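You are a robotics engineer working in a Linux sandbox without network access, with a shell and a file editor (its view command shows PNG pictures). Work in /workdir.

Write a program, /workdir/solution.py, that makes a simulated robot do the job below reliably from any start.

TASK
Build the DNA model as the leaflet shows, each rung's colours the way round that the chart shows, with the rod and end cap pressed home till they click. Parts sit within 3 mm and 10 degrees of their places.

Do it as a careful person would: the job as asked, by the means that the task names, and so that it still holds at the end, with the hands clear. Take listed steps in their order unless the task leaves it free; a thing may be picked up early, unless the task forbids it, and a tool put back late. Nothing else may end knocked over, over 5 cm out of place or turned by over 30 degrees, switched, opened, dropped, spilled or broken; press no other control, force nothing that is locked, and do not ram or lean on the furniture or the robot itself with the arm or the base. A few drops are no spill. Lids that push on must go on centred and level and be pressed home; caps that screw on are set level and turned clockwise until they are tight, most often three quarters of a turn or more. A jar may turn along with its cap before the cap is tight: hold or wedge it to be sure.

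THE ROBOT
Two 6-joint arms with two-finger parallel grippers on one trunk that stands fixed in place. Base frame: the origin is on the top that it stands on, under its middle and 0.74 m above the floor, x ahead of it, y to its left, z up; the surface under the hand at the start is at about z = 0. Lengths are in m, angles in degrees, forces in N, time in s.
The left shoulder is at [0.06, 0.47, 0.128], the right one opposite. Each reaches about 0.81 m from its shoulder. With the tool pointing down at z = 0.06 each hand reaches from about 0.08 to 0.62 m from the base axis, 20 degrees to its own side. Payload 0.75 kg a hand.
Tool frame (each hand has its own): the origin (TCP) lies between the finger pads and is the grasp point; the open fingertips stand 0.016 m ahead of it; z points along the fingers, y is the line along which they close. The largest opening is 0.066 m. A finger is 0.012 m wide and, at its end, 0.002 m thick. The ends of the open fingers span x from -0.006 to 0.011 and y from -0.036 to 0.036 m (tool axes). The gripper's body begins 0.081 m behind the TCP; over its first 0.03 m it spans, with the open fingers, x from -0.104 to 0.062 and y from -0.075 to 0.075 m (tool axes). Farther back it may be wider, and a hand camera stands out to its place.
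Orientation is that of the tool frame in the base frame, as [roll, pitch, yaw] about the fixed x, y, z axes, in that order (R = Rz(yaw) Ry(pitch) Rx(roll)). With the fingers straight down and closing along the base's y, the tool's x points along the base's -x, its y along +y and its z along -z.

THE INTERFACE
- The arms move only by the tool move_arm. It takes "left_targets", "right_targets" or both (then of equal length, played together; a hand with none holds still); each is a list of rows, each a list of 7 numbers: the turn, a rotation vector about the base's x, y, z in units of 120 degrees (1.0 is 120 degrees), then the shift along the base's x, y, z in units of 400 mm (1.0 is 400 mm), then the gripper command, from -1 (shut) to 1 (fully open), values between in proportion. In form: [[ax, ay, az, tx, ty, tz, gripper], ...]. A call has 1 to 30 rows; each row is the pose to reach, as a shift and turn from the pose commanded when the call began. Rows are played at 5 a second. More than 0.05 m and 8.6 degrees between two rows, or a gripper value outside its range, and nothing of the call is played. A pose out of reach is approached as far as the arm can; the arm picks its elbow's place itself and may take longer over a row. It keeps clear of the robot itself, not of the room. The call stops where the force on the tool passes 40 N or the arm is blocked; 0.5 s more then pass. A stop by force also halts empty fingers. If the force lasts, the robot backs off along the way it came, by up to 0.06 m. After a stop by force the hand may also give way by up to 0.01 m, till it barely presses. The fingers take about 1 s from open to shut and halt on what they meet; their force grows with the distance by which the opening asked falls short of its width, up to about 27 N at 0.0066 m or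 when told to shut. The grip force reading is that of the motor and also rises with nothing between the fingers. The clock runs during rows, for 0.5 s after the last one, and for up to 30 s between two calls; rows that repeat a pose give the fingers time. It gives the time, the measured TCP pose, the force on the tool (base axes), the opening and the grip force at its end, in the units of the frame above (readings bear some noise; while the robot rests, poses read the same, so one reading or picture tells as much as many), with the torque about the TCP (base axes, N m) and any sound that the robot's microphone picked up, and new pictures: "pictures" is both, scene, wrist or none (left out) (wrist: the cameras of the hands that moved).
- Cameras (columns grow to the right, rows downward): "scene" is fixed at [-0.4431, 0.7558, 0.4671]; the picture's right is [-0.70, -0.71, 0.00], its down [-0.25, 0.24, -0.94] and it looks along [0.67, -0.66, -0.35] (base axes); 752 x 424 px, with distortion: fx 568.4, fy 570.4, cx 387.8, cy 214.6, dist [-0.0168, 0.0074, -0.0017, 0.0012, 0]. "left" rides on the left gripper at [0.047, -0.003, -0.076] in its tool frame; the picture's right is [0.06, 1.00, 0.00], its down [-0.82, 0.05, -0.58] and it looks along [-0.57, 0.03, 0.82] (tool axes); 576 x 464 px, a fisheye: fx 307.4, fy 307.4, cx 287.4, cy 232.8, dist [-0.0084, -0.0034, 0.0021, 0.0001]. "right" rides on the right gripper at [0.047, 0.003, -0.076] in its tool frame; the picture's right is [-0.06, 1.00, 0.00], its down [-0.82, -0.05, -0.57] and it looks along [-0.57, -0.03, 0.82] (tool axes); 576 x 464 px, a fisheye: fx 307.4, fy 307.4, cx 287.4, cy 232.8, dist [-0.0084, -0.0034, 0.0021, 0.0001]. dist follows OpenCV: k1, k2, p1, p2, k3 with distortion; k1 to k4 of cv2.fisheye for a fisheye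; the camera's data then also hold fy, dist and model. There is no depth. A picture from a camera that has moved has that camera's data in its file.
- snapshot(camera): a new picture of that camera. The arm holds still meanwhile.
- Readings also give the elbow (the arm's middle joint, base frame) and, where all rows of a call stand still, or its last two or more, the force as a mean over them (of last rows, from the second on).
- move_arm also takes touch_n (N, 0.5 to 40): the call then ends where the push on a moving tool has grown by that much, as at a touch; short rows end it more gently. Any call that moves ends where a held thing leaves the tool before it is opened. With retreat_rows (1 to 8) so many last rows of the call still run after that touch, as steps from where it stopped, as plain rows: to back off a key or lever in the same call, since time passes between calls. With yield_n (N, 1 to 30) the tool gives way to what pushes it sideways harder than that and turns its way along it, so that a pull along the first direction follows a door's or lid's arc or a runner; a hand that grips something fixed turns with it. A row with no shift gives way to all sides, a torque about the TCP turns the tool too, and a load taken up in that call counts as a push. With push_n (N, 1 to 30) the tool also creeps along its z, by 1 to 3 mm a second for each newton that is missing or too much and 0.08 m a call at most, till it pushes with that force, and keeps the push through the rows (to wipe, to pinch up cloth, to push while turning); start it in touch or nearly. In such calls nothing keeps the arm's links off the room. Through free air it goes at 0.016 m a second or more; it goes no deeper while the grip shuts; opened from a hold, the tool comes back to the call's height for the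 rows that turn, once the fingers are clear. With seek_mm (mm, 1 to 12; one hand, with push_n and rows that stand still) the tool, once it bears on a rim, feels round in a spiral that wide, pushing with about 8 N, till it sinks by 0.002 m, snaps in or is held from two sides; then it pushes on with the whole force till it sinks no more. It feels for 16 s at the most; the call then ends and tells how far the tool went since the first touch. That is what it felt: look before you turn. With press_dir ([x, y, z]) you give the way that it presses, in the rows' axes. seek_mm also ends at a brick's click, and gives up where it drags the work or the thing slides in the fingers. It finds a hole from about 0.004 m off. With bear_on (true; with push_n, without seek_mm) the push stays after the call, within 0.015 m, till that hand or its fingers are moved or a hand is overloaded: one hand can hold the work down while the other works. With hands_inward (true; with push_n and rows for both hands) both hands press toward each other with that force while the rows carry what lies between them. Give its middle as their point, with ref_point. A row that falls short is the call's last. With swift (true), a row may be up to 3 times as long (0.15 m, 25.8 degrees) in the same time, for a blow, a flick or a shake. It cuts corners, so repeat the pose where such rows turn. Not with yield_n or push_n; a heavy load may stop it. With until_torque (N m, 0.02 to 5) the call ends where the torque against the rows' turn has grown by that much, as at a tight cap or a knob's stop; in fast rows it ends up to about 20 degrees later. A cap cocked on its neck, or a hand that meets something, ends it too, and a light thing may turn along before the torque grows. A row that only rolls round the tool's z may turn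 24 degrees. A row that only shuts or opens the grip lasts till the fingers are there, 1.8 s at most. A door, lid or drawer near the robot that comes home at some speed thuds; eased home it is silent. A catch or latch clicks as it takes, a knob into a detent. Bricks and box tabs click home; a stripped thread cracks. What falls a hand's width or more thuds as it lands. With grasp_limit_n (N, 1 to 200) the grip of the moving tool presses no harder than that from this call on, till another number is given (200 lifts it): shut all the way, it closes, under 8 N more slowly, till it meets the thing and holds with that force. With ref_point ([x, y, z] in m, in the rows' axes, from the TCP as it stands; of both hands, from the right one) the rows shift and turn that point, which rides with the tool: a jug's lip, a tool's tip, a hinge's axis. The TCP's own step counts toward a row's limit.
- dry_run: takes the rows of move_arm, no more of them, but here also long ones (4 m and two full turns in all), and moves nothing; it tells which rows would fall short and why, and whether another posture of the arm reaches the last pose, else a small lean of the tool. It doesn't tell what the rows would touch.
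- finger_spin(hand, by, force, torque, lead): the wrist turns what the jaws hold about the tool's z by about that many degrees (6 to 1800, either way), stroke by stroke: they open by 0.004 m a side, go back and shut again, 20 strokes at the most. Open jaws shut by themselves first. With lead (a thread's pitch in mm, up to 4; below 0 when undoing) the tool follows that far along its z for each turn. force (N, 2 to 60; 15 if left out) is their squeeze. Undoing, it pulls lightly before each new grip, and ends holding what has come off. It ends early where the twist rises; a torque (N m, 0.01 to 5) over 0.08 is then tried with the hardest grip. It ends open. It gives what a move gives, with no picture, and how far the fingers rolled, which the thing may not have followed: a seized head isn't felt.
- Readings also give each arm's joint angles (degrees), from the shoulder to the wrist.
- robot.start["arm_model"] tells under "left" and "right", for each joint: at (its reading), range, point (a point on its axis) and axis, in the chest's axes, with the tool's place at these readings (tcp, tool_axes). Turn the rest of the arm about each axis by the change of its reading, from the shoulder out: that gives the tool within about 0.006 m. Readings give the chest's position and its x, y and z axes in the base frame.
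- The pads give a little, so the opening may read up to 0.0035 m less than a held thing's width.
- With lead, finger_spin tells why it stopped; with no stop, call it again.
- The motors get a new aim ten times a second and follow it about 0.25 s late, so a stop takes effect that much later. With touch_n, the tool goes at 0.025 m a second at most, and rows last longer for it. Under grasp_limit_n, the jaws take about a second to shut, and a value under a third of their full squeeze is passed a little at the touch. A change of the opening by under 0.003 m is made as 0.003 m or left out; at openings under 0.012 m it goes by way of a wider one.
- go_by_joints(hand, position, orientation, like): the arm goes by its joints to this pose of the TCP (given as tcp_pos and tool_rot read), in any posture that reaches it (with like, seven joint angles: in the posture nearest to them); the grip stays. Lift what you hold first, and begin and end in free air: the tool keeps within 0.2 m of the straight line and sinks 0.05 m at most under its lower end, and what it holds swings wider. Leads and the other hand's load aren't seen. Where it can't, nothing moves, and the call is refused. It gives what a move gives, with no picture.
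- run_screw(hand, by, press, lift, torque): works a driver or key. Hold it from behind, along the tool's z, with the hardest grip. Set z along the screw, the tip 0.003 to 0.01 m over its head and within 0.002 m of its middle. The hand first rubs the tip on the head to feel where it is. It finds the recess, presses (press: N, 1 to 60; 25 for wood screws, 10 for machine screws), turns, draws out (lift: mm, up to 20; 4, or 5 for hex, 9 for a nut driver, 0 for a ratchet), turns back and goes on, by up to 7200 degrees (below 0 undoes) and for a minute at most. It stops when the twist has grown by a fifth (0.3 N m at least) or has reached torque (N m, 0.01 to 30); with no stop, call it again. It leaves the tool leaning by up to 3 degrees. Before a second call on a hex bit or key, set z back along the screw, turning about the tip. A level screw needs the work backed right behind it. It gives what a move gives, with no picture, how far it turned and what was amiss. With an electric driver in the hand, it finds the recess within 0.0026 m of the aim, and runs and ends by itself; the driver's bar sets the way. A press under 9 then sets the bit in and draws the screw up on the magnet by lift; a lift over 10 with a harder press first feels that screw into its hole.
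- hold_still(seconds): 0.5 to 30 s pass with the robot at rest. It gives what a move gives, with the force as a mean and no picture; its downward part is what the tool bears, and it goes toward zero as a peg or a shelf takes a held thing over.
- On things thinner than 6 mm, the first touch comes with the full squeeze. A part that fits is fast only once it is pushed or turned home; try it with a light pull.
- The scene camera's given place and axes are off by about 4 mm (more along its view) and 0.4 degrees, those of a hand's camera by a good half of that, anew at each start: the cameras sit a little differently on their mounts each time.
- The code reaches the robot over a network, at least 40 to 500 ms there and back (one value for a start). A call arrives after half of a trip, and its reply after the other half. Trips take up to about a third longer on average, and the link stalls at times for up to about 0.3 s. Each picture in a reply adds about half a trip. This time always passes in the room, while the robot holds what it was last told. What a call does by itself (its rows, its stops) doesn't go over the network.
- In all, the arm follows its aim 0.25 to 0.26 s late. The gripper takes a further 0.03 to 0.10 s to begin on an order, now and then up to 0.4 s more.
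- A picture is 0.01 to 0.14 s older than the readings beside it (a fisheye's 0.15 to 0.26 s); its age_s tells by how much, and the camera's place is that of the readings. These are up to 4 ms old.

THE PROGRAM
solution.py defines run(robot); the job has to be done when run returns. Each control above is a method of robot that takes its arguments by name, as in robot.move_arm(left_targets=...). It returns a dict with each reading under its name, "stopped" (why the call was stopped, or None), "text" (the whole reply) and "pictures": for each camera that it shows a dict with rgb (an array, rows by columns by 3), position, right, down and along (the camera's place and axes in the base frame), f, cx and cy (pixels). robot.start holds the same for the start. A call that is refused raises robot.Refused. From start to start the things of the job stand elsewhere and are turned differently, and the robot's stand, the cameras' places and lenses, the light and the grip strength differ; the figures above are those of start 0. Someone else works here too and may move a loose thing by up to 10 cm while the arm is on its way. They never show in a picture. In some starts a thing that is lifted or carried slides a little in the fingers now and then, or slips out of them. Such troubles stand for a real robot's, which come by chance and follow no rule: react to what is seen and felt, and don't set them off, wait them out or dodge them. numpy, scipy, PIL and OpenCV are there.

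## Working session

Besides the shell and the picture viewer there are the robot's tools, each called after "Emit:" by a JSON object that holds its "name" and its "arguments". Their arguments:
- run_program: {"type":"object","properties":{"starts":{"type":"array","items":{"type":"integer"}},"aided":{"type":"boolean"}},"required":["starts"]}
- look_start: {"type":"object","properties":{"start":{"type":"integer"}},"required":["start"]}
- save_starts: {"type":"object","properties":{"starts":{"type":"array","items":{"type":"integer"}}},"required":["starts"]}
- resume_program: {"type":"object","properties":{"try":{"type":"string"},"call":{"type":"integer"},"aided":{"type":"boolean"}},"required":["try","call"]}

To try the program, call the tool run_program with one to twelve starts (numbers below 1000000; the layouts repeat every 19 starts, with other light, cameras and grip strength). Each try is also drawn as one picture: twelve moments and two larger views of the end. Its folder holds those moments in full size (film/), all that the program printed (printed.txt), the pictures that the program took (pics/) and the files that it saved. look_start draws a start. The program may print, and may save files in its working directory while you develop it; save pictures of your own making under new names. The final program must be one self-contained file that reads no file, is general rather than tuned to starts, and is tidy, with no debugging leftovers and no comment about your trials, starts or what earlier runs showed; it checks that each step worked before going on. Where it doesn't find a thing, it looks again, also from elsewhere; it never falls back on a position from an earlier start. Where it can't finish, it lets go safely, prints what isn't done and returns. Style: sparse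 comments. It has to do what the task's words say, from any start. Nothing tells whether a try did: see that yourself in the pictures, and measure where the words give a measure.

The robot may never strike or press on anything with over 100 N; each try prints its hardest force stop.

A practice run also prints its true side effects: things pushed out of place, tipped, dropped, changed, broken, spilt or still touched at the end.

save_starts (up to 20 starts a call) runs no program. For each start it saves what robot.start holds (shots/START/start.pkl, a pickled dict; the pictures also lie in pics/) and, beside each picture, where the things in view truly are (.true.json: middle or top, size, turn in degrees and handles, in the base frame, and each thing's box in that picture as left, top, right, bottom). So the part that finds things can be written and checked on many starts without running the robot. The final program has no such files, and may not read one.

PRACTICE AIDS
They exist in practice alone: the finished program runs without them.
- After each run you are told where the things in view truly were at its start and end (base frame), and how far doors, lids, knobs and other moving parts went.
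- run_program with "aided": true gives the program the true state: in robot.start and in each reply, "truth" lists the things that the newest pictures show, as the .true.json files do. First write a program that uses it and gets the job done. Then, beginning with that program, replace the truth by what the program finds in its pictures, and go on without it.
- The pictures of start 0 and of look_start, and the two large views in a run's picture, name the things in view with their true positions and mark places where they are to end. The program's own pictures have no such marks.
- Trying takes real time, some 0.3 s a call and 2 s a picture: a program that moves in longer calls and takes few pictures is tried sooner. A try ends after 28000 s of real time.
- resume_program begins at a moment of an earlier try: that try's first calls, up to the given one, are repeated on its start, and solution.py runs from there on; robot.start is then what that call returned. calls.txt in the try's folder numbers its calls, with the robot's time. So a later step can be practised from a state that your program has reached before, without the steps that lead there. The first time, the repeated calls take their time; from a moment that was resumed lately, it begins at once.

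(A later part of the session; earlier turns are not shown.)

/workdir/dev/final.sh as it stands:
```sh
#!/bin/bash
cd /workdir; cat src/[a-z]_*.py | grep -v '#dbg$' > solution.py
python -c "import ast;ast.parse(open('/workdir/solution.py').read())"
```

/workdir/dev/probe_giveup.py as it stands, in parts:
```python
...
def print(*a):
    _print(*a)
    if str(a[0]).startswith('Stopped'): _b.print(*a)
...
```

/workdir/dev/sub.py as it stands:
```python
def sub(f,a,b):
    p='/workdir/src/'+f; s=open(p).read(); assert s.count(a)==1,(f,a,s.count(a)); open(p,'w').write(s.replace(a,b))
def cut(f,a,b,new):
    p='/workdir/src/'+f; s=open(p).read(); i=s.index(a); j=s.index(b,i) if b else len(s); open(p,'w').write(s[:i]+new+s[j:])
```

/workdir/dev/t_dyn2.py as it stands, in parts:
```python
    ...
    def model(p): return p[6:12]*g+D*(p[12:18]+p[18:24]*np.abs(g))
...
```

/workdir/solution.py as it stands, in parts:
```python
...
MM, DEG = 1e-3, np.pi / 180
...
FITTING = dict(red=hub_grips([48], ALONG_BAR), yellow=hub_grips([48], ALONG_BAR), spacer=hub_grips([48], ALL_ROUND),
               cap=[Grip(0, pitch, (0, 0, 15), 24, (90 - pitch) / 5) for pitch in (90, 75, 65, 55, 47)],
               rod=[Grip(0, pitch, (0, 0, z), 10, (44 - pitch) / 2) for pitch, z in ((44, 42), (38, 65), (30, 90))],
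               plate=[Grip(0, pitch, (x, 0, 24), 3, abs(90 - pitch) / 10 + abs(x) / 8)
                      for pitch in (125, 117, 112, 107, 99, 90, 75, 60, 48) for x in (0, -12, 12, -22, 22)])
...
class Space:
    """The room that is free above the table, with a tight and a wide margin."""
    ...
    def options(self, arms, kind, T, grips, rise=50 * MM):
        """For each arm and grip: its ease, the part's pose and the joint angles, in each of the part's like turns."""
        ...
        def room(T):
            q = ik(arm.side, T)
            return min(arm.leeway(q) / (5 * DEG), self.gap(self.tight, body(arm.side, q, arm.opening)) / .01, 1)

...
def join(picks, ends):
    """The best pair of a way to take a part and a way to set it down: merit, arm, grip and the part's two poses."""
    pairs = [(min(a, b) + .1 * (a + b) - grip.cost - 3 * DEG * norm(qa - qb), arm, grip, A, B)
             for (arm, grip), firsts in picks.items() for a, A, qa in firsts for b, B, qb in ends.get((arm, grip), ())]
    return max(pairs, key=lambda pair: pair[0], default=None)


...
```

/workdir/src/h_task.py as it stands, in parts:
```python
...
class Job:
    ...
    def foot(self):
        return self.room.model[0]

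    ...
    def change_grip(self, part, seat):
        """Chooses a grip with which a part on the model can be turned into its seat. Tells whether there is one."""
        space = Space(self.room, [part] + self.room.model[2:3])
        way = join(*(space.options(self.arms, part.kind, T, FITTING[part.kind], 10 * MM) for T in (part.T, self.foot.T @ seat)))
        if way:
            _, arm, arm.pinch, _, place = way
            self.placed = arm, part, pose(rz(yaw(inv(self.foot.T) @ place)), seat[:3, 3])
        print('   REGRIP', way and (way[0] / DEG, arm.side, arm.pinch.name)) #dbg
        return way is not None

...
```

```bash
cd /workdir/dev; python3 - <<'EOF'
from sub import *
sub('h_task.py','''        space = Space(self.room, [part] + self.room.model[2:3])
        way = join(*(space.options(self.arms, part.kind, T, FITTING[part.kind], 10 * MM) for T in (part.T, self.foot.T @ seat)))''','''        space, poses = Space(self.room, [part] + self.room.model[2:3]), (part.T, self.foot.T @ seat)
        way = join(*(space.options(self.arms, part.kind, T, FITTING[part.kind], 10 * MM) for T in poses))''')
EOF
./final.sh; cd ..; awk 'length>124{print FNR": "length}' solution.py; ls runs/057_start229/pics | head -30 | tr '\n' ' '; python3 - <<'EOF'
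import cv2,glob,numpy as np
fs=sorted(glob.glob('/workdir/runs/057_start229/pics/*'))
fs=[f for f in fs if f.endswith('.png')][:26]
ims=[cv2.resize(cv2.imread(f),(288,232)) for f in fs]
for im,f in zip(ims,fs): cv2.putText(im,f.split('/')[-1],(4,14),0,.5,(0,0,255),1)
while len(ims)%6: ims.append(ims[0]*0)
cv2.imwrite('/workdir/pics/q1.png',np.vstack([np.hstack(ims[i:i+6]) for i in range(0,len(ims),6)]))
EOF
```

```text
000_left.json 000_left.png 000_right.json 000_right.png 000_scene.json 000_scene.png 007_left.json 007_left.png 010_left.json 010_left.png 012_left.json 012_left.png 014_left.json 014_left.png 017_left.json 017_left.png 019_left.json 019_left.png 022_left.json 022_left.png 024_left.json 024_left.png 028_left.json 028_left.png 031_left.json 031_left.png 036_right.json 036_right.png 039_right.json 039_right.png 
```

View /workdir/pics/q1.png

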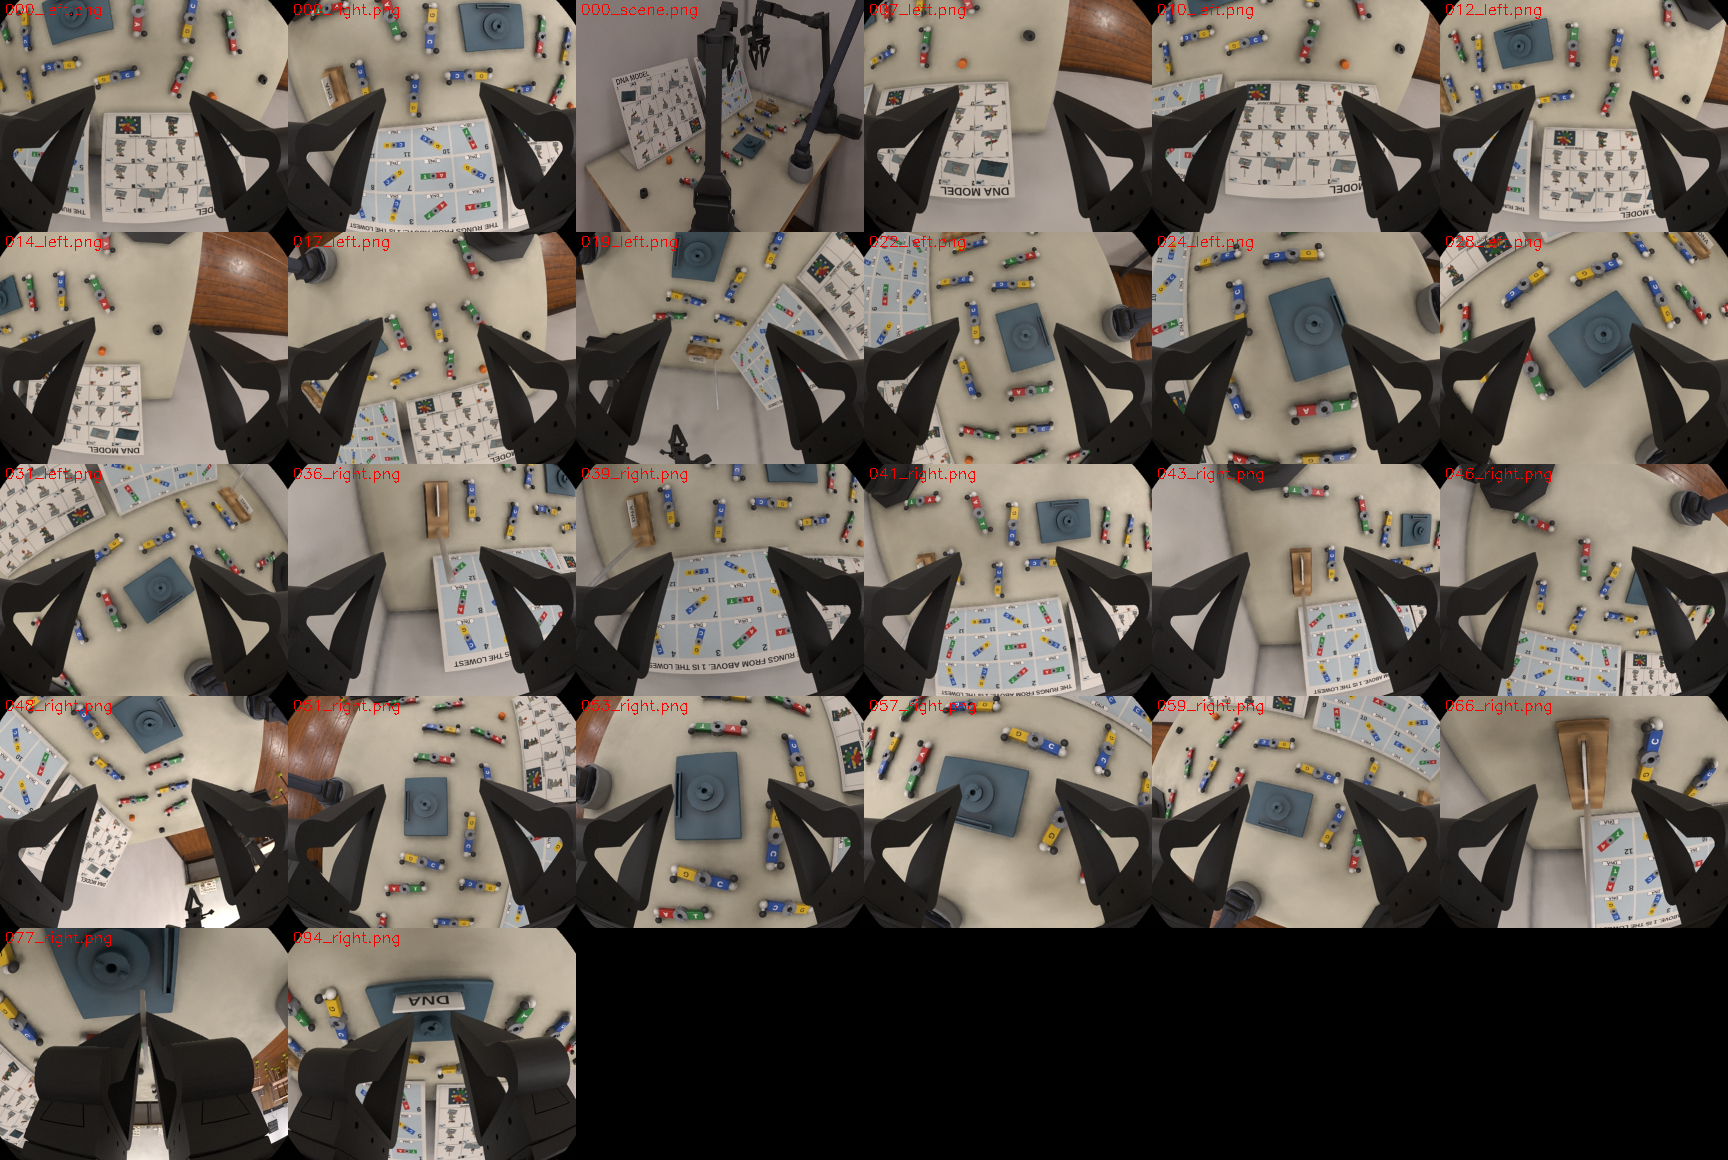

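```bash
cd /workdir; python3 - <<'EOF'
import cv2,glob,numpy as np,re
by={}
for d in sorted(glob.glob('/workdir/runs/0[45]*_start*')):
    s=int(d.split('start')[1])
    fs=sorted(f for f in glob.glob(d+'/pics/*_right.png') if not f.split('/')[-1].startswith('000'))
    ls=sorted(glob.glob(d+'/pics/*_left.png'))
    if len(fs)>10 and len(ls)>10 and int(ls[1].split('/')[-1][:3])<12: by[s%19]=(s,fs[2])
ims=[]
for k in sorted(by):
    s,f=by[k]
    im=cv2.imread(f)[250:464,70:480][::-1,::-1].copy()
    cv2.putText(im,'%d (%d)'%(k,s),(4,208),0,.6,(0,0,255),2); ims.append(im)
print(len(ims))
while len(ims)%4: ims.append(ims[0]*0)
cv2.imwrite('/workdir/pics/q1.png',np.vstack([np.hstack(ims[i:i+4]) for i in range(0,len(ims),4)]))
EOF
```

```text
19
```

View /workdir/pics/q1.png

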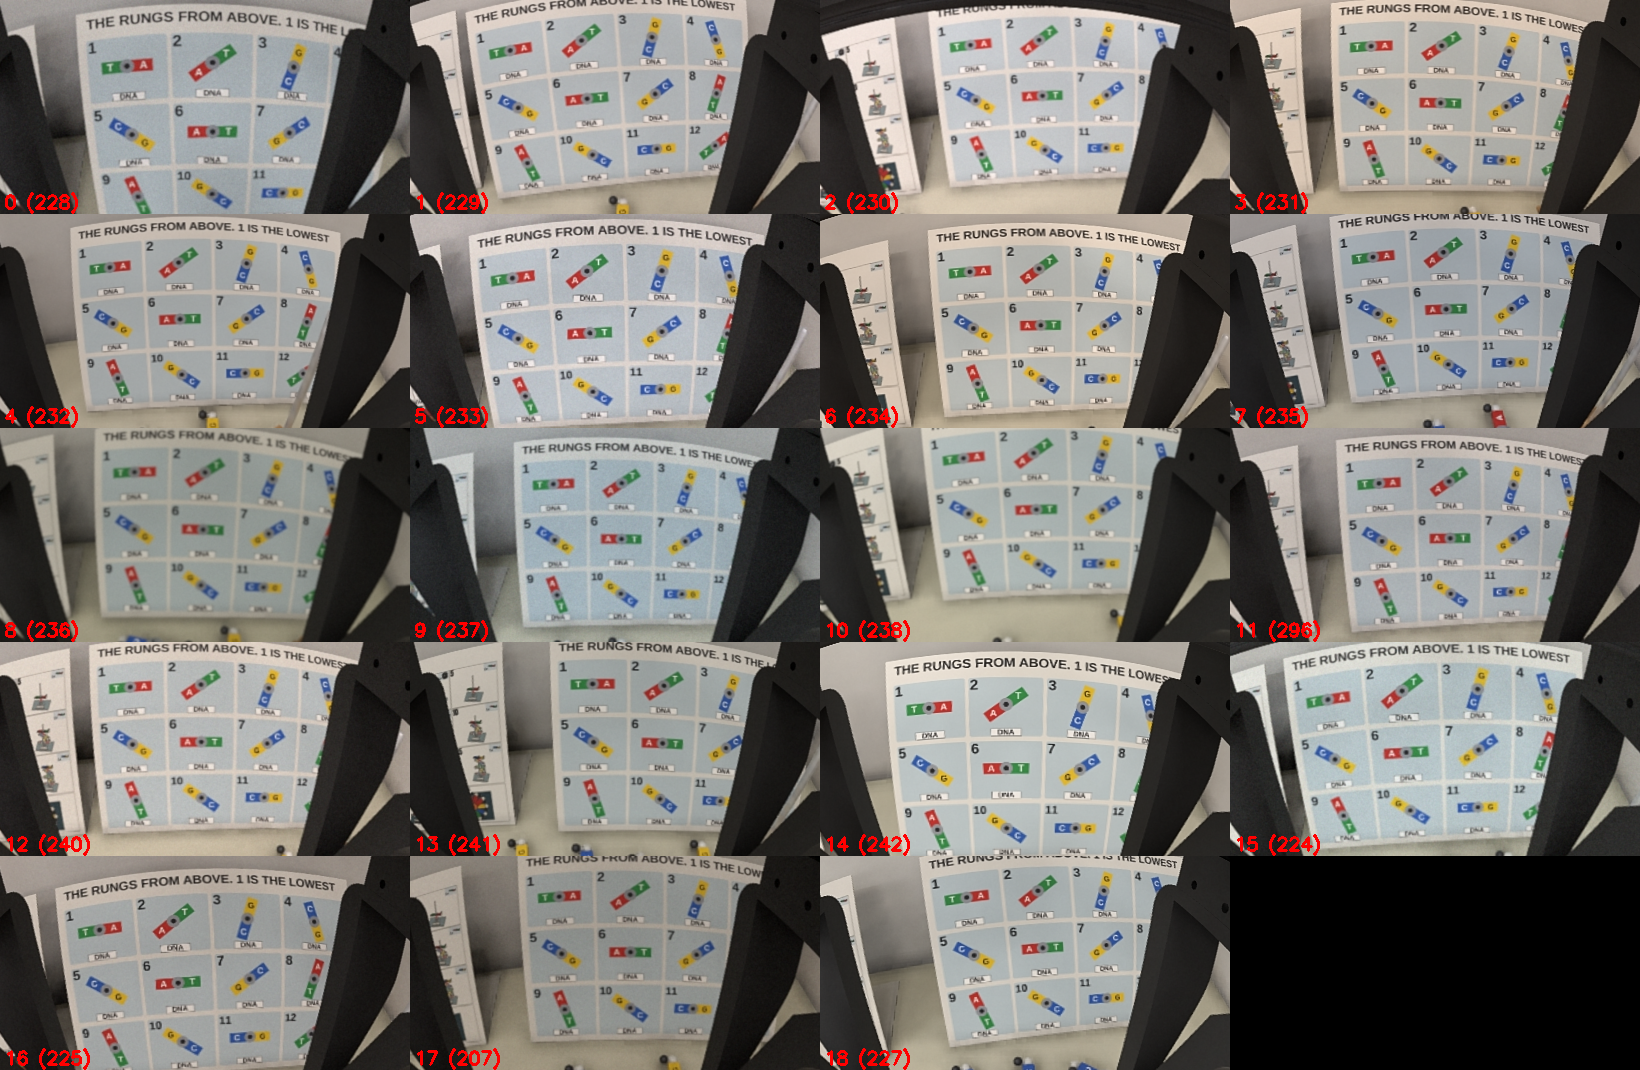

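Emit:
{"name": "run_program", "arguments": {"starts": [300,301,302,303,304,305,306,307,308,309,310,311]}}

```text
start 300: the program ran to its end; ended at 1024 s after 564 calls; force stops 0; side effects: none; picture: runs/058_start300/film.png
truly, at the start (base frame, m): model foot middle [0.173, 0.015, 0.017], turned -111.0 degrees; black spacer middle [0.131, 0.354, 0.01], turned 152.0 degrees; red and green rung middle [0.04, -0.18, 0.012], turned 160.0 degrees; red and green rung middle [0.426, 0.403, 0.012], turned -74.0 degrees; yellow and blue rung middle [0.347, 0.019, 0.012], turned -162.0 degrees; yellow and blue rung middle [0.274, 0.198, 0.012], turned -67.0 degrees; yellow and blue rung middle [0.399, -0.293, 0.012], turned -7.0 degrees; red and green rung middle [0.394, 0.265, 0.012], turned 157.0 degrees; yellow and blue rung middle [0.382, -0.107, 0.012], turned 17.0 degrees; red and green rung middle [0.04, 0.234, 0.012], turned -142.0 degrees; red and green rung middle [0.251, 0.495, 0.012], turned 1.0 degrees; yellow and blue rung middle [0.242, -0.161, 0.012], turned -162.0 degrees; yellow and blue rung middle [0.392, -0.215, 0.012], turned -2.0 degrees; red and green rung middle [0.175, -0.344, 0.012], turned -92.0 degrees; name plate middle [0.322, -0.385, 0.043], turned -7.0 degrees; centre rod middle [0.394, -0.394, 0.13], turned -97.0 degrees
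truly, at the end (base frame, m): model foot middle [0.173, 0.015, 0.017], turned -111.0 degrees; black spacer middle [0.173, 0.014, 0.04], turned -147.0 degrees; red and green rung middle [0.172, 0.014, 0.073], turned 106.0 degrees; red and green rung middle [0.173, 0.014, 0.057], turned -111.0 degrees; yellow and blue rung middle [0.172, 0.014, 0.105], turned 177.0 degrees; yellow and blue rung middle [0.173, 0.014, 0.121], turned -147.0 degrees; yellow and blue rung middle [0.173, 0.015, 0.201], turned 33.0 degrees; red and green rung middle [0.173, 0.014, 0.185], turned -3.0 degrees; yellow and blue rung middle [0.173, 0.014, 0.217], turned -111.0 degrees; red and green rung middle [0.173, 0.014, 0.169], turned -38.0 degrees; red and green rung middle [0.173, 0.014, 0.137], turned 69.0 degrees; yellow and blue rung middle [0.172, 0.015, 0.089], turned -39.0 degrees; yellow and blue rung middle [0.173, 0.014, 0.153], turned 106.0 degrees; red and green rung middle [0.172, 0.014, 0.233], turned -75.0 degrees; name plate middle [0.13, 0.032, 0.028], turned -111.0 degrees; end cap middle [0.173, 0.015, 0.254], turned -11.0 degrees

start 301: the program ran to its end; ended at 1025 s after 625 calls; force stops 0; side effects: none; picture: runs/058_start301/film.png
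truly, at the start (base frame, m): model foot middle [0.195, 0.036, 0.017], turned -88.0 degrees; black spacer middle [0.167, 0.207, 0.01], turned -168.0 degrees; red and green rung middle [0.257, -0.496, 0.012], turned 149.0 degrees; red and green rung middle [0.398, 0.356, 0.012], turned 29.0 degrees; yellow and blue rung middle [0.265, 0.494, 0.012], turned -180.0 degrees; yellow and blue rung middle [0.374, 0.154, 0.012], turned 152.0 degrees; yellow and blue rung middle [0.392, -0.253, 0.012], turned 26.0 degrees; red and green rung middle [0.045, 0.262, 0.012], turned 0.0 degrees; yellow and blue rung middle [0.41, 0.016, 0.012], turned -73.0 degrees; red and green rung middle [0.407, 0.461, 0.012], turned -20.0 degrees; red and green rung middle [0.404, 0.248, 0.012], turned 0.0 degrees; yellow and blue rung middle [0.221, -0.114, 0.012], turned -158.0 degrees; yellow and blue rung middle [0.359, -0.121, 0.012], turned -46.0 degrees; red and green rung middle [0.245, -0.258, 0.012], turned -145.0 degrees; name plate middle [0.301, -0.358, 0.043], turned 0.0 degrees; centre rod middle [0.374, -0.358, 0.13], turned -90.0 degrees
truly, at the end (base frame, m): model foot middle [0.195, 0.036, 0.017], turned -88.0 degrees; black spacer middle [0.195, 0.035, 0.04], turned 57.0 degrees; red and green rung middle [0.194, 0.036, 0.233], turned -51.0 degrees; red and green rung middle [0.195, 0.036, 0.169], turned -16.0 degrees; yellow and blue rung middle [0.195, 0.036, 0.089], turned -15.0 degrees; yellow and blue rung middle [0.195, 0.035, 0.121], turned -123.0 degrees; yellow and blue rung middle [0.195, 0.036, 0.201], turned 57.0 degrees; red and green rung middle [0.195, 0.035, 0.057], turned -87.0 degrees; yellow and blue rung middle [0.195, 0.035, 0.153], turned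 129.0 degrees; red and green rung middle [0.195, 0.036, 0.185], turned 21.0 degrees; red and green rung middle [0.195, 0.035, 0.137], turned 93.0 degrees; yellow and blue rung middle [0.195, 0.035, 0.105], turned -159.0 degrees; yellow and blue rung middle [0.195, 0.036, 0.217], turned -88.0 degrees; red and green rung middle [0.195, 0.035, 0.073], turned 128.0 degrees; name plate middle [0.148, 0.033, 0.028], turned -88.0 degrees; end cap middle [0.195, 0.036, 0.254], turned -5.0 degrees

start 302: the program ran to its end; ended at 980 s after 592 calls; force stops 0; side effects: none; picture: runs/058_start302/film.png
truly, at the start (base frame, m): model foot middle [0.192, -0.039, 0.017], turned 72.0 degrees; black spacer middle [0.242, 0.221, 0.01], turned -119.0 degrees; red and green rung middle [0.277, -0.244, 0.012], turned 167.0 degrees; red and green rung middle [0.419, 0.299, 0.012], turned 67.0 degrees; yellow and blue rung middle [0.325, -0.017, 0.012], turned -85.0 degrees; yellow and blue rung middle [0.371, 0.433, 0.012], turned 147.0 degrees; yellow and blue rung middle [0.426, -0.376, 0.012], turned -5.0 degrees; red and green rung middle [0.294, 0.109, 0.012], turned 172.0 degrees; yellow and blue rung middle [0.421, -0.139, 0.012], turned -180.0 degrees; red and green rung middle [0.153, 0.127, 0.012], turned 144.0 degrees; red and green rung middle [0.438, 0.17, 0.012], turned 24.0 degrees; yellow and blue rung middle [0.441, -0.026, 0.012], turned -112.0 degrees; yellow and blue rung middle [0.428, -0.28, 0.012], turned -2.0 degrees; red and green rung middle [0.287, -0.357, 0.012], turned -26.0 degrees; name plate middle [0.258, -0.467, 0.043], turned 5.0 degrees; centre rod middle [0.33, -0.461, 0.13], turned -85.0 degrees
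truly, at the end (base frame, m): model foot middle [0.192, -0.039, 0.017], turned 72.0 degrees; black spacer middle [0.192, -0.039, 0.04], turned -145.0 degrees; red and green rung middle [0.192, -0.039, 0.073], turned -74.0 degrees; red and green rung middle [0.192, -0.039, 0.057], turned 71.0 degrees; yellow and blue rung middle [0.192, -0.039, 0.105], turned -4.0 degrees; yellow and blue rung middle [0.192, -0.039, 0.121], turned 33.0 degrees; yellow and blue rung middle [0.193, -0.039, 0.217], turned 72.0 degrees; red and green rung middle [0.192, -0.039, 0.137], turned -110.0 degrees; yellow and blue rung middle [0.192, -0.039, 0.153], turned -72.0 degrees; red and green rung middle [0.192, -0.039, 0.169], turned 144.0 degrees; red and green rung middle [0.192, -0.039, 0.185], turned -180.0 degrees; yellow and blue rung middle [0.192, -0.039, 0.201], turned -144.0 degrees; yellow and blue rung middle [0.192, -0.039, 0.089], turned 141.0 degrees; red and green rung middle [0.193, -0.039, 0.233], turned 108.0 degrees; name plate middle [0.237, -0.053, 0.028], turned 72.0 degrees; end cap middle [0.192, -0.039, 0.254], turned 34.0 degrees

start 303: the program ran to its end; ended at 1002 s after 551 calls; force stops 0; side effects: none; picture: runs/058_start303/film.png
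truly, at the start (base frame, m): model foot middle [0.256, -0.023, 0.017], turned 107.0 degrees; black spacer middle [0.367, 0.467, 0.01], turned -45.0 degrees; red and green rung middle [0.27, -0.254, 0.012], turned -172.0 degrees; red and green rung middle [0.145, 0.168, 0.012], turned 173.0 degrees; yellow and blue rung middle [0.292, 0.202, 0.012], turned -25.0 degrees; yellow and blue rung middle [0.377, 0.365, 0.012], turned 175.0 degrees; yellow and blue rung middle [0.427, -0.306, 0.012], turned -127.0 degrees; red and green rung middle [0.279, 0.115, 0.012], turned 3.0 degrees; yellow and blue rung middle [0.42, -0.193, 0.012], turned 177.0 degrees; red and green rung middle [0.202, 0.4, 0.012], turned -145.0 degrees; red and green rung middle [0.421, 0.15, 0.012], turned 112.0 degrees; yellow and blue rung middle [0.278, -0.154, 0.012], turned 179.0 degrees; yellow and blue rung middle [0.42, -0.114, 0.012], turned -166.0 degrees; red and green rung middle [0.282, -0.35, 0.012], turned 8.0 degrees; name plate middle [0.265, -0.451, 0.043], turned -25.0 degrees; centre rod middle [0.331, -0.482, 0.13], turned -115.0 degrees
truly, at the end (base frame, m): model foot middle [0.256, -0.023, 0.017], turned 107.0 degrees; black spacer middle [0.257, -0.024, 0.04], turned -109.0 degrees; red and green rung middle [0.256, -0.023, 0.169], turned 178.0 degrees; red and green rung middle [0.256, -0.023, 0.137], turned -73.0 degrees; yellow and blue rung middle [0.257, -0.024, 0.105], turned 34.0 degrees; yellow and blue rung middle [0.257, -0.024, 0.121], turned 71.0 degrees; yellow and blue rung middle [0.256, -0.023, 0.201], turned -110.0 degrees; red and green rung middle [0.257, -0.024, 0.073], turned -38.0 degrees; yellow and blue rung middle [0.257, -0.023,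 0.153], turned -37.0 degrees; red and green rung middle [0.256, -0.023, 0.185], turned -146.0 degrees; red and green rung middle [0.257, -0.024, 0.057], turned 107.0 degrees; yellow and blue rung middle [0.256, -0.024, 0.089], turned 178.0 degrees; yellow and blue rung middle [0.256, -0.023, 0.217], turned 107.0 degrees; red and green rung middle [0.256, -0.023, 0.233], turned 143.0 degrees; name plate middle [0.3, -0.01, 0.028], turned -73.0 degrees; centre rod middle [0.256, -0.023, 0.134], turned -25.0 degrees

start 304: the program ran to its end; ended at 1100 s after 617 calls; force stops 0; side effects: none; picture: runs/058_start304/film.png
truly, at the start (base frame, m): model foot middle [0.131, -0.013, 0.017], turned 101.0 degrees; black spacer middle [0.362, 0.131, 0.01], turned -149.0 degrees; red and green rung middle [0.141, -0.232, 0.012], turned -167.0 degrees; red and green rung middle [0.349, 0.361, 0.012], turned -85.0 degrees; yellow and blue rung middle [0.152, 0.183, 0.012], turned 5.0 degrees; yellow and blue rung middle [0.317, 0.044, 0.012], turned -9.0 degrees; yellow and blue rung middle [0.34, -0.511, 0.012], turned -34.0 degrees; red and green rung middle [0.179, 0.115, 0.012], turned 3.0 degrees; yellow and blue rung middle [0.303, -0.082, 0.012], turned -58.0 degrees; red and green rung middle [0.202, 0.267, 0.012], turned -1.0 degrees; red and green rung middle [0.324, 0.19, 0.012], turned 0.0 degrees; yellow and blue rung middle [0.116, -0.151, 0.012], turned -2.0 degrees; yellow and blue rung middle [0.314, -0.206, 0.012], turned 166.0 degrees; red and green rung middle [0.029, -0.345, 0.012], turned 2.0 degrees; name plate middle [0.238, -0.363, 0.043], turned -13.0 degrees; centre rod middle [0.309, -0.38, 0.13], turned -103.0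 degrees
truly, at the end (base frame, m): model foot middle [0.131, -0.013, 0.017], turned 101.0 degrees; black spacer middle [0.131, -0.013, 0.04], turned -115.0 degrees; red and green rung middle [0.131, -0.013, 0.073], turned -45.0 degrees; red and green rung middle [0.131, -0.013, 0.185], turned -151.0 degrees; yellow and blue rung middle [0.131, -0.013, 0.105], turned 28.0 degrees; yellow and blue rung middle [0.131, -0.013, 0.201], turned -114.0 degrees; yellow and blue rung middle [0.131, -0.013, 0.217], turned 101.0 degrees; red and green rung middle [0.131, -0.013, 0.057], turned 100.0 degrees; yellow and blue rung middle [0.131, -0.013, 0.121], turned 65.0 degrees; red and green rung middle [0.131, -0.013, 0.169], turned 173.0 degrees; red and green rung middle [0.131, -0.013, 0.137], turned -79.0 degrees; yellow and blue rung middle [0.131, -0.013, 0.089], turned 171.0 degrees; yellow and blue rung middle [0.131, -0.013, 0.153], turned -42.0 degrees; red and green rung middle [0.131, -0.012, 0.233], turned 137.0 degrees; name plate middle [0.176, -0.004, 0.028], turned -78.0 degrees; end cap middle [0.131, -0.013, 0.254], turned 178.0 degrees

start 305: the program ran to its end; ended at 1142 s after 570 calls; force stops 0; side effects: none; picture: runs/058_start305/film.png
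truly, at the start (base frame, m): model foot middle [0.267, -0.002, 0.017], turned -83.0 degrees; black spacer middle [0.403, 0.501, 0.01], turned -86.0 degrees; red and green rung middle [0.24, -0.223, 0.012], turned -169.0 degrees; red and green rung middle [0.138, 0.358, 0.012], turned 5.0 degrees; yellow and blue rung middle [0.281, 0.235, 0.012], turned -6.0 degrees; yellow and blue rung middle [0.424, 0.078, 0.012], turned -80.0 degrees; yellow and blue rung middle [0.383, -0.313, 0.012], turned 1.0 degrees; red and green rung middle [0.273, 0.13, 0.012], turned -4.0 degrees; yellow and blue rung middle [0.385, -0.06, 0.012], turned 89.0 degrees; red and green rung middle [0.297, 0.343, 0.012], turned 21.0 degrees; red and green rung middle [0.423, 0.234, 0.012], turned -18.0 degrees; yellow and blue rung middle [0.276, -0.141, 0.012], turned 171.0 degrees; yellow and blue rung middle [0.433, -0.191, 0.012], turned -10.0 degrees; red and green rung middle [0.177, -0.377, 0.012], turned 81.0 degrees; name plate middle [0.378, -0.4, 0.043], turned -1.0 degrees; centre rod middle [0.451, -0.401, 0.13], turned -91.0 degrees
truly, at the end (base frame, m): model foot middle [0.267, -0.002, 0.017], turned -83.0 degrees; black spacer middle [0.267, -0.002, 0.04], turned -119.0 degrees; red and green rung middle [0.268, -0.002, 0.057], turned -82.0 degrees; red and green rung middle [0.268, -0.002, 0.233], turned -47.0 degrees; yellow and blue rung middle [0.268, -0.002, 0.089], turned -12.0 degrees; yellow and blue rung middle [0.268, -0.002, 0.217], turned -83.0 degrees; yellow and blue rung middle [0.268, -0.002, 0.201], turned 60.0 degrees; red and green rung middle [0.267, -0.002, 0.137], turned 98.0 degrees; yellow and blue rung middle [0.267, -0.002, 0.121], turned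 -119.0 degrees; red and green rung middle [0.267, -0.002, 0.073], turned 133.0 degrees; red and green rung middle [0.268, -0.002, 0.169], turned -12.0 degrees; yellow and blue rung middle [0.267, -0.002, 0.105], turned -156.0 degrees; yellow and blue rung middle [0.268, -0.002, 0.153], turned 133.0 degrees; red and green rung middle [0.268, -0.002, 0.185], turned 23.0 degrees; name plate middle [0.222, -0.008, 0.028], turned 97.0 degrees; end cap middle [0.267, -0.002, 0.254], turned -131.0 degrees

start 306: the program ran to its end; ended at 1132 s after 586 calls; force stops 0; side effects: none; picture: runs/058_start306/film.png
truly, at the start (base frame, m): model foot middle [0.239, -0.009, 0.017], turned -96.0 degrees; black spacer middle [0.41, 0.391, 0.01], turned 177.0 degrees; red and green rung middle [0.214, -0.255, 0.012], turned 176.0 degrees; red and green rung middle [0.411, 0.303, 0.012], turned -8.0 degrees; yellow and blue rung middle [0.219, 0.194, 0.012], turned 179.0 degrees; yellow and blue rung middle [0.44, 0.084, 0.012], turned 177.0 degrees; yellow and blue rung middle [0.395, -0.309, 0.012], turned 12.0 degrees; red and green rung middle [0.234, 0.119, 0.012], turned -10.0 degrees; yellow and blue rung middle [0.428, 0.015, 0.012], turned -2.0 degrees; red and green rung middle [0.138, 0.313, 0.012], turned -64.0 degrees; red and green rung middle [0.431, 0.228, 0.012], turned -7.0 degrees; yellow and blue rung middle [0.227, -0.155, 0.012], turned 151.0 degrees; yellow and blue rung middle [0.398, -0.199, 0.012], turned -1.0 degrees; red and green rung middle [0.212, -0.38, 0.012], turned 142.0 degrees; name plate middle [0.351, -0.408, 0.043], turned -11.0 degrees; centre rod middle [0.423, -0.421, 0.13], turned -101.0 degrees
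truly, at the end (base frame, m): model foot middle [0.239, -0.009, 0.017], turned -96.0 degrees; black spacer middle [0.239, -0.009, 0.04], turned 48.0 degrees; red and green rung middle [0.239, -0.009, 0.185], turned 10.0 degrees; red and green rung middle [0.24, -0.009, 0.233], turned -59.0 degrees; yellow and blue rung middle [0.239, -0.009, 0.121], turned -132.0 degrees; yellow and blue rung middle [0.239, -0.009, 0.105], turned -167.0 degrees; yellow and blue rung middle [0.239, -0.009, 0.201], turned 47.0 degrees; red and green rung middle [0.239, -0.009, 0.057], turned -95.0 degrees; yellow and blue rung middle [0.24, -0.009, 0.217], turned -96.0 degrees; red and green rung middle [0.239, -0.009, 0.137], turned 84.0 degrees; red and green rung middle [0.24, -0.009, 0.169], turned -25.0 degrees; yellow and blue rung middle [0.239, -0.009, 0.089], turned -23.0 degrees; yellow and blue rung middle [0.24, -0.009, 0.153], turned 120.0 degrees; red and green rung middle [0.239, -0.009, 0.073], turned 121.0 degrees; name plate middle [0.193, -0.004, 0.028], turned 85.0 degrees; end cap middle [0.239, -0.009, 0.254], turned -32.0 degrees

start 307: the program ran to its end; ended at 1034 s after 606 calls; force stops 0; side effects: none; picture: runs/058_start307/film.png
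truly, at the start (base frame, m): model foot middle [0.234, -0.009, 0.017], turned -19.0 degrees; black spacer middle [0.12, 0.298, 0.01], turned -66.0 degrees; red and green rung middle [0.144, -0.169, 0.012], turned -41.0 degrees; red and green rung middle [0.38, 0.407, 0.012], turned 121.0 degrees; yellow and blue rung middle [0.283, 0.137, 0.012], turned 8.0 degrees; yellow and blue rung middle [0.437, 0.091, 0.012], turned 170.0 degrees; yellow and blue rung middle [0.443, -0.264, 0.012], turned 10.0 degrees; red and green rung middle [0.418, 0.208, 0.012], turned 77.0 degrees; yellow and blue rung middle [0.397, -0.044, 0.012], turned -127.0 degrees; red and green rung middle [0.217, 0.438, 0.012], turned -161.0 degrees; red and green rung middle [0.142, 0.174, 0.012], turned -119.0 degrees; yellow and blue rung middle [0.395, -0.149, 0.012], turned 0.0 degrees; yellow and blue rung middle [0.442, -0.529, 0.012], turned 9.0 degrees; red and green rung middle [0.256, -0.416, 0.012], turned 95.0 degrees; name plate middle [0.406, -0.406, 0.043], turned 5.0 degrees; centre rod middle [0.479, -0.4, 0.13], turned -85.0 degrees
truly, at the end (base frame, m): model foot middle [0.234, -0.009, 0.017], turned -19.0 degrees; black spacer middle [0.234, -0.009, 0.04], turned 125.0 degrees; red and green rung middle [0.234, -0.009, 0.057], turned -19.0 degrees; red and green rung middle [0.234, -0.009, 0.137], turned 161.0 degrees; yellow and blue rung middle [0.234, -0.009, 0.105], turned -91.0 degrees; yellow and blue rung middle [0.234, -0.009, 0.201], turned 124.0 degrees; yellow and blue rung middle [0.234, -0.009, 0.089], turned 53.0 degrees; red and green rung middle [0.234, -0.009, 0.169], turned 53.0 degrees; yellow and blue rung middle [0.234, -0.009, 0.121],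 turned -55.0 degrees; red and green rung middle [0.234, -0.009, 0.233], turned 17.0 degrees; red and green rung middle [0.234, -0.009, 0.185], turned 89.0 degrees; yellow and blue rung middle [0.234, -0.009, 0.153], turned -162.0 degrees; yellow and blue rung middle [0.234, -0.009, 0.217], turned -20.0 degrees; red and green rung middle [0.233, -0.009, 0.073], turned -163.0 degrees; name plate middle [0.218, -0.054, 0.028], turned -19.0 degrees; end cap middle [0.234, -0.009, 0.254], turned 75.0 degrees

start 308: the program ran to its end; ended at 963 s after 601 calls; force stops 0; side effects: none; picture: runs/058_start308/film.png
truly, at the start (base frame, m): model foot middle [0.421, 0.037, 0.017], turned -100.0 degrees; black spacer middle [0.203, 0.395, 0.01], turned -20.0 degrees; red and green rung middle [0.288, -0.196, 0.012], turned -85.0 degrees; red and green rung middle [0.388, 0.305, 0.012], turned -4.0 degrees; yellow and blue rung middle [0.421, 0.495, 0.012], turned -170.0 degrees; yellow and blue rung middle [0.432, 0.169, 0.012], turned -173.0 degrees; yellow and blue rung middle [0.323, -0.468, 0.012], turned 38.0 degrees; red and green rung middle [0.395, 0.39, 0.012], turned -159.0 degrees; yellow and blue rung middle [0.436, -0.116, 0.012], turned 179.0 degrees; red and green rung middle [0.147, 0.286, 0.012], turned 111.0 degrees; red and green rung middle [0.424, 0.24, 0.012], turned 0.0 degrees; yellow and blue rung middle [0.221, 0.016, 0.012], turned -118.0 degrees; yellow and blue rung middle [0.464, -0.206, 0.012], turned -4.0 degrees; red and green rung middle [0.2, -0.327, 0.012], turned -77.0 degrees; name plate middle [0.387, -0.342, 0.043], turned 34.0 degrees; centre rod middle [0.447, -0.301, 0.13], turned -56.0 degrees
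truly, at the end (base frame, m): model foot middle [0.421, 0.037, 0.017], turned -100.0 degrees; black spacer middle [0.421, 0.037, 0.04], turned -136.0 degrees; red and green rung middle [0.422, 0.037, 0.137], turned 79.0 degrees; red and green rung middle [0.421, 0.037, 0.233], turned -64.0 degrees; yellow and blue rung middle [0.422, 0.037, 0.201], turned 44.0 degrees; yellow and blue rung middle [0.422, 0.037, 0.105], turned -173.0 degrees; yellow and blue rung middle [0.422, 0.037, 0.217], turned -100.0 degrees; red and green rung middle [0.421, 0.037, 0.073], turned 116.0 degrees; yellow and blue rung middle [0.421, 0.037, 0.121], turned -136.0 degrees; red and green rung middle [0.421, 0.037, 0.057], turned -100.0 degrees; red and green rung middle [0.422, 0.037, 0.169], turned -28.0 degrees; yellow and blue rung middle [0.422, 0.037, 0.089], turned -28.0 degrees; yellow and blue rung middle [0.421, 0.037, 0.153], turned 115.0 degrees; red and green rung middle [0.421, 0.038, 0.185], turned 8.0 degrees; name plate middle [0.377, 0.045, 0.028], turned 80.0 degrees; end cap middle [0.421, 0.037, 0.254], turned -96.0 degrees

start 309: the program ran to its end; ended at 931 s after 558 calls; force stops 0; side effects: none; picture: runs/058_start309/film.png
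truly, at the start (base frame, m): model foot middle [0.139, 0.046, 0.017], turned -90.0 degrees; black spacer middle [0.251, 0.345, 0.01], turned -87.0 degrees; red and green rung middle [0.232, -0.214, 0.012], turned -14.0 degrees; red and green rung middle [0.406, 0.276, 0.012], turned -126.0 degrees; yellow and blue rung middle [0.251, 0.273, 0.012], turned 3.0 degrees; yellow and blue rung middle [0.404, 0.172, 0.012], turned 174.0 degrees; yellow and blue rung middle [0.376, -0.272, 0.012], turned -3.0 degrees; red and green rung middle [0.251, 0.187, 0.012], turned -25.0 degrees; yellow and blue rung middle [0.383, -0.119, 0.012], turned -13.0 degrees; red and green rung middle [0.408, 0.403, 0.012], turned 179.0 degrees; red and green rung middle [0.364, 0.031, 0.012], turned -111.0 degrees; yellow and blue rung middle [0.162, -0.103, 0.012], turned 149.0 degrees; yellow and blue rung middle [0.389, -0.195, 0.012], turned -1.0 degrees; red and green rung middle [0.201, -0.377, 0.012], turned -103.0 degrees; name plate middle [0.336, -0.356, 0.043], turned -6.0 degrees; centre rod middle [0.408, -0.363, 0.13], turned -96.0 degrees
truly, at the end (base frame, m): model foot middle [0.139, 0.046, 0.017], turned -90.0 degrees; black spacer middle [0.139, 0.047, 0.04], turned -126.0 degrees; red and green rung middle [0.139, 0.047, 0.073], turned 126.0 degrees; red and green rung middle [0.139, 0.046, 0.185], turned 18.0 degrees; yellow and blue rung middle [0.139, 0.047, 0.105], turned -163.0 degrees; yellow and blue rung middle [0.139, 0.047, 0.153], turned 125.0 degrees; yellow and blue rung middle [0.139, 0.046, 0.217], turned -89.0 degrees; red and green rung middle [0.139, 0.047, 0.057], turned -90.0 degrees; yellow and blue rung middle [0.139, 0.046, 0.089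], turned -18.0 degrees; red and green rung middle [0.139, 0.046, 0.233], turned -51.0 degrees; red and green rung middle [0.139, 0.046, 0.169], turned -18.0 degrees; yellow and blue rung middle [0.139, 0.047, 0.121], turned -128.0 degrees; yellow and blue rung middle [0.139, 0.046, 0.201], turned 54.0 degrees; red and green rung middle [0.139, 0.047, 0.137], turned 87.0 degrees; name plate middle [0.093, 0.047, 0.028], turned -90.0 degrees; end cap middle [0.139, 0.046, 0.254], turned -114.0 degrees

start 310: the program ran to its end; ended at 1078 s after 604 calls; force stops 0; side effects: none; picture: runs/058_start310/film.png
truly, at the start (base frame, m): model foot middle [0.244, -0.025, 0.017], turned -81.0 degrees; black spacer middle [0.406, 0.411, 0.01], turned -71.0 degrees; red and green rung middle [0.269, -0.253, 0.012], turned -178.0 degrees; red and green rung middle [0.222, 0.24, 0.012], turned 30.0 degrees; yellow and blue rung middle [0.138, 0.347, 0.012], turned 170.0 degrees; yellow and blue rung middle [0.42, -0.033, 0.012], turned -144.0 degrees; yellow and blue rung middle [0.265, -0.546, 0.012], turned 178.0 degrees; red and green rung middle [0.219, 0.138, 0.012], turned 7.0 degrees; yellow and blue rung middle [0.402, -0.146, 0.012], turned 158.0 degrees; red and green rung middle [0.422, 0.091, 0.012], turned 169.0 degrees; red and green rung middle [0.381, 0.255, 0.012], turned -114.0 degrees; yellow and blue rung middle [0.237, -0.163, 0.012], turned 167.0 degrees; yellow and blue rung middle [0.435, -0.276, 0.012], turned -32.0 degrees; red and green rung middle [0.171, -0.352, 0.012], turned 132.0 degrees; name plate middle [0.355, -0.381, 0.043], turned 1.0 degrees; centre rod middle [0.428, -0.38, 0.13], turned -89.0 degrees
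truly, at the end (base frame, m): model foot middle [0.244, -0.025, 0.017], turned -81.0 degrees; black spacer middle [0.244, -0.025, 0.04], turned 63.0 degrees; red and green rung middle [0.244, -0.025, 0.185], turned 29.0 degrees; red and green rung middle [0.243, -0.025, 0.137], turned 99.0 degrees; yellow and blue rung middle [0.244, -0.025, 0.217], turned -79.0 degrees; yellow and blue rung middle [0.244, -0.025, 0.121], turned -117.0 degrees; yellow and blue rung middle [0.244, -0.025, 0.089], turned -9.0 degrees; red and green rung middle [0.244, -0.025, 0.073], turned 135.0 degrees; yellow and blue rung middle [0.244, -0.025, 0.153], turned 135.0 degrees; red and green rung middle [0.244, -0.025, 0.169], turned -8.0 degrees; red and green rung middle [0.244, -0.025, 0.057], turned -81.0 degrees; yellow and blue rung middle [0.244, -0.025, 0.105], turned -153.0 degrees; yellow and blue rung middle [0.243, -0.025, 0.201], turned 65.0 degrees; red and green rung middle [0.244, -0.025, 0.233], turned -44.0 degrees; name plate middle [0.199, -0.032, 0.028], turned 99.0 degrees; end cap middle [0.244, -0.025, 0.254], turned -43.0 degrees

start 311: the program ran to its end; ended at 928 s after 556 calls; force stops 0; side effects: none; picture: runs/058_start311/film.png
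truly, at the start (base frame, m): model foot middle [0.249, -0.059, 0.017], turned -87.0 degrees; black spacer middle [0.169, 0.081, 0.01], turned 42.0 degrees; red and green rung middle [0.213, -0.412, 0.012], turned 80.0 degrees; red and green rung middle [0.421, 0.259, 0.012], turned -4.0 degrees; yellow and blue rung middle [0.153, 0.17, 0.012], turned 6.0 degrees; yellow and blue rung middle [0.457, 0.088, 0.012], turned 135.0 degrees; yellow and blue rung middle [0.348, -0.357, 0.012], turned 0.0 degrees; red and green rung middle [0.312, 0.079, 0.012], turned 7.0 degrees; yellow and blue rung middle [0.423, -0.196, 0.012], turned -177.0 degrees; red and green rung middle [0.305, 0.466, 0.012], turned 9.0 degrees; red and green rung middle [0.184, 0.287, 0.012], turned -175.0 degrees; yellow and blue rung middle [0.288, -0.232, 0.012], turned -122.0 degrees; yellow and blue rung middle [0.429, -0.059, 0.012], turned 48.0 degrees; red and green rung middle [0.441, -0.288, 0.012], turned -1.0 degrees; name plate middle [0.369, -0.441, 0.043], turned 0.0 degrees; centre rod middle [0.442, -0.44, 0.13], turned -90.0 degrees
truly, at the end (base frame, m): model foot middle [0.249, -0.059, 0.017], turned -87.0 degrees; black spacer middle [0.25, -0.06, 0.04], turned 56.0 degrees; red and green rung middle [0.249, -0.059, 0.233], turned -51.0 degrees; red and green rung middle [0.25, -0.06, 0.169], turned -16.0 degrees; yellow and blue rung middle [0.25, -0.059, 0.089], turned -15.0 degrees; yellow and blue rung middle [0.249, -0.06, 0.217], turned -88.0 degrees; yellow and blue rung middle [0.249, -0.059, 0.105], turned -159.0 degrees; red and green rung middle [0.25, -0.06, 0.185], turned 21.0 degrees; yellow and blue rung middle [0.25, -0.059, 0.201], turned 57.0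 degrees; red and green rung middle [0.25, -0.06, 0.073], turned 129.0 degrees; red and green rung middle [0.249, -0.06, 0.057], turned -87.0 degrees; yellow and blue rung middle [0.249, -0.059, 0.121], turned -123.0 degrees; yellow and blue rung middle [0.25, -0.06, 0.153], turned 128.0 degrees; red and green rung middle [0.25, -0.06, 0.137], turned 93.0 degrees; name plate middle [0.203, -0.062, 0.028], turned 93.0 degrees; end cap middle [0.249, -0.059, 0.254], turned -122.0 degrees
```

```bash
cd /workdir; ls runs/058_start300; cat runs/058_start*/printed.txt | head; head -5 runs/058_start300/calls.txt; for d in runs/058_start*; do echo $d hold_still=$(grep -c hold_still $d/calls.txt) snap=$(grep -ci "snap[^s]\|click" $d/calls.txt); done; grep -rl "truly" runs/058_start300 | head
```

```text
calls.txt
film
film.png
pics
printed.txt
solution.py
1 1.6 s move_arm
2 3.4 s move_arm
3 5.9 s move_arm
4 7.7 s move_arm
5 9.2 s move_arm
runs/058_start300 hold_still=1 snap=0
runs/058_start301 hold_still=1 snap=0
runs/058_start302 hold_still=1 snap=0
runs/058_start303 hold_still=0 snap=0
runs/058_start304 hold_still=1 snap=0
runs/058_start305 hold_still=0 snap=0
runs/058_start306 hold_still=0 snap=0
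runs/058_start307 hold_still=0 snap=0
runs/058_start308 hold_still=0 snap=0
runs/058_start309 hold_still=0 snap=0
runs/058_start310 hold_still=1 snap=0
runs/058_start311 hold_still=0 snap=0
runs/058_start300/solution.py
```

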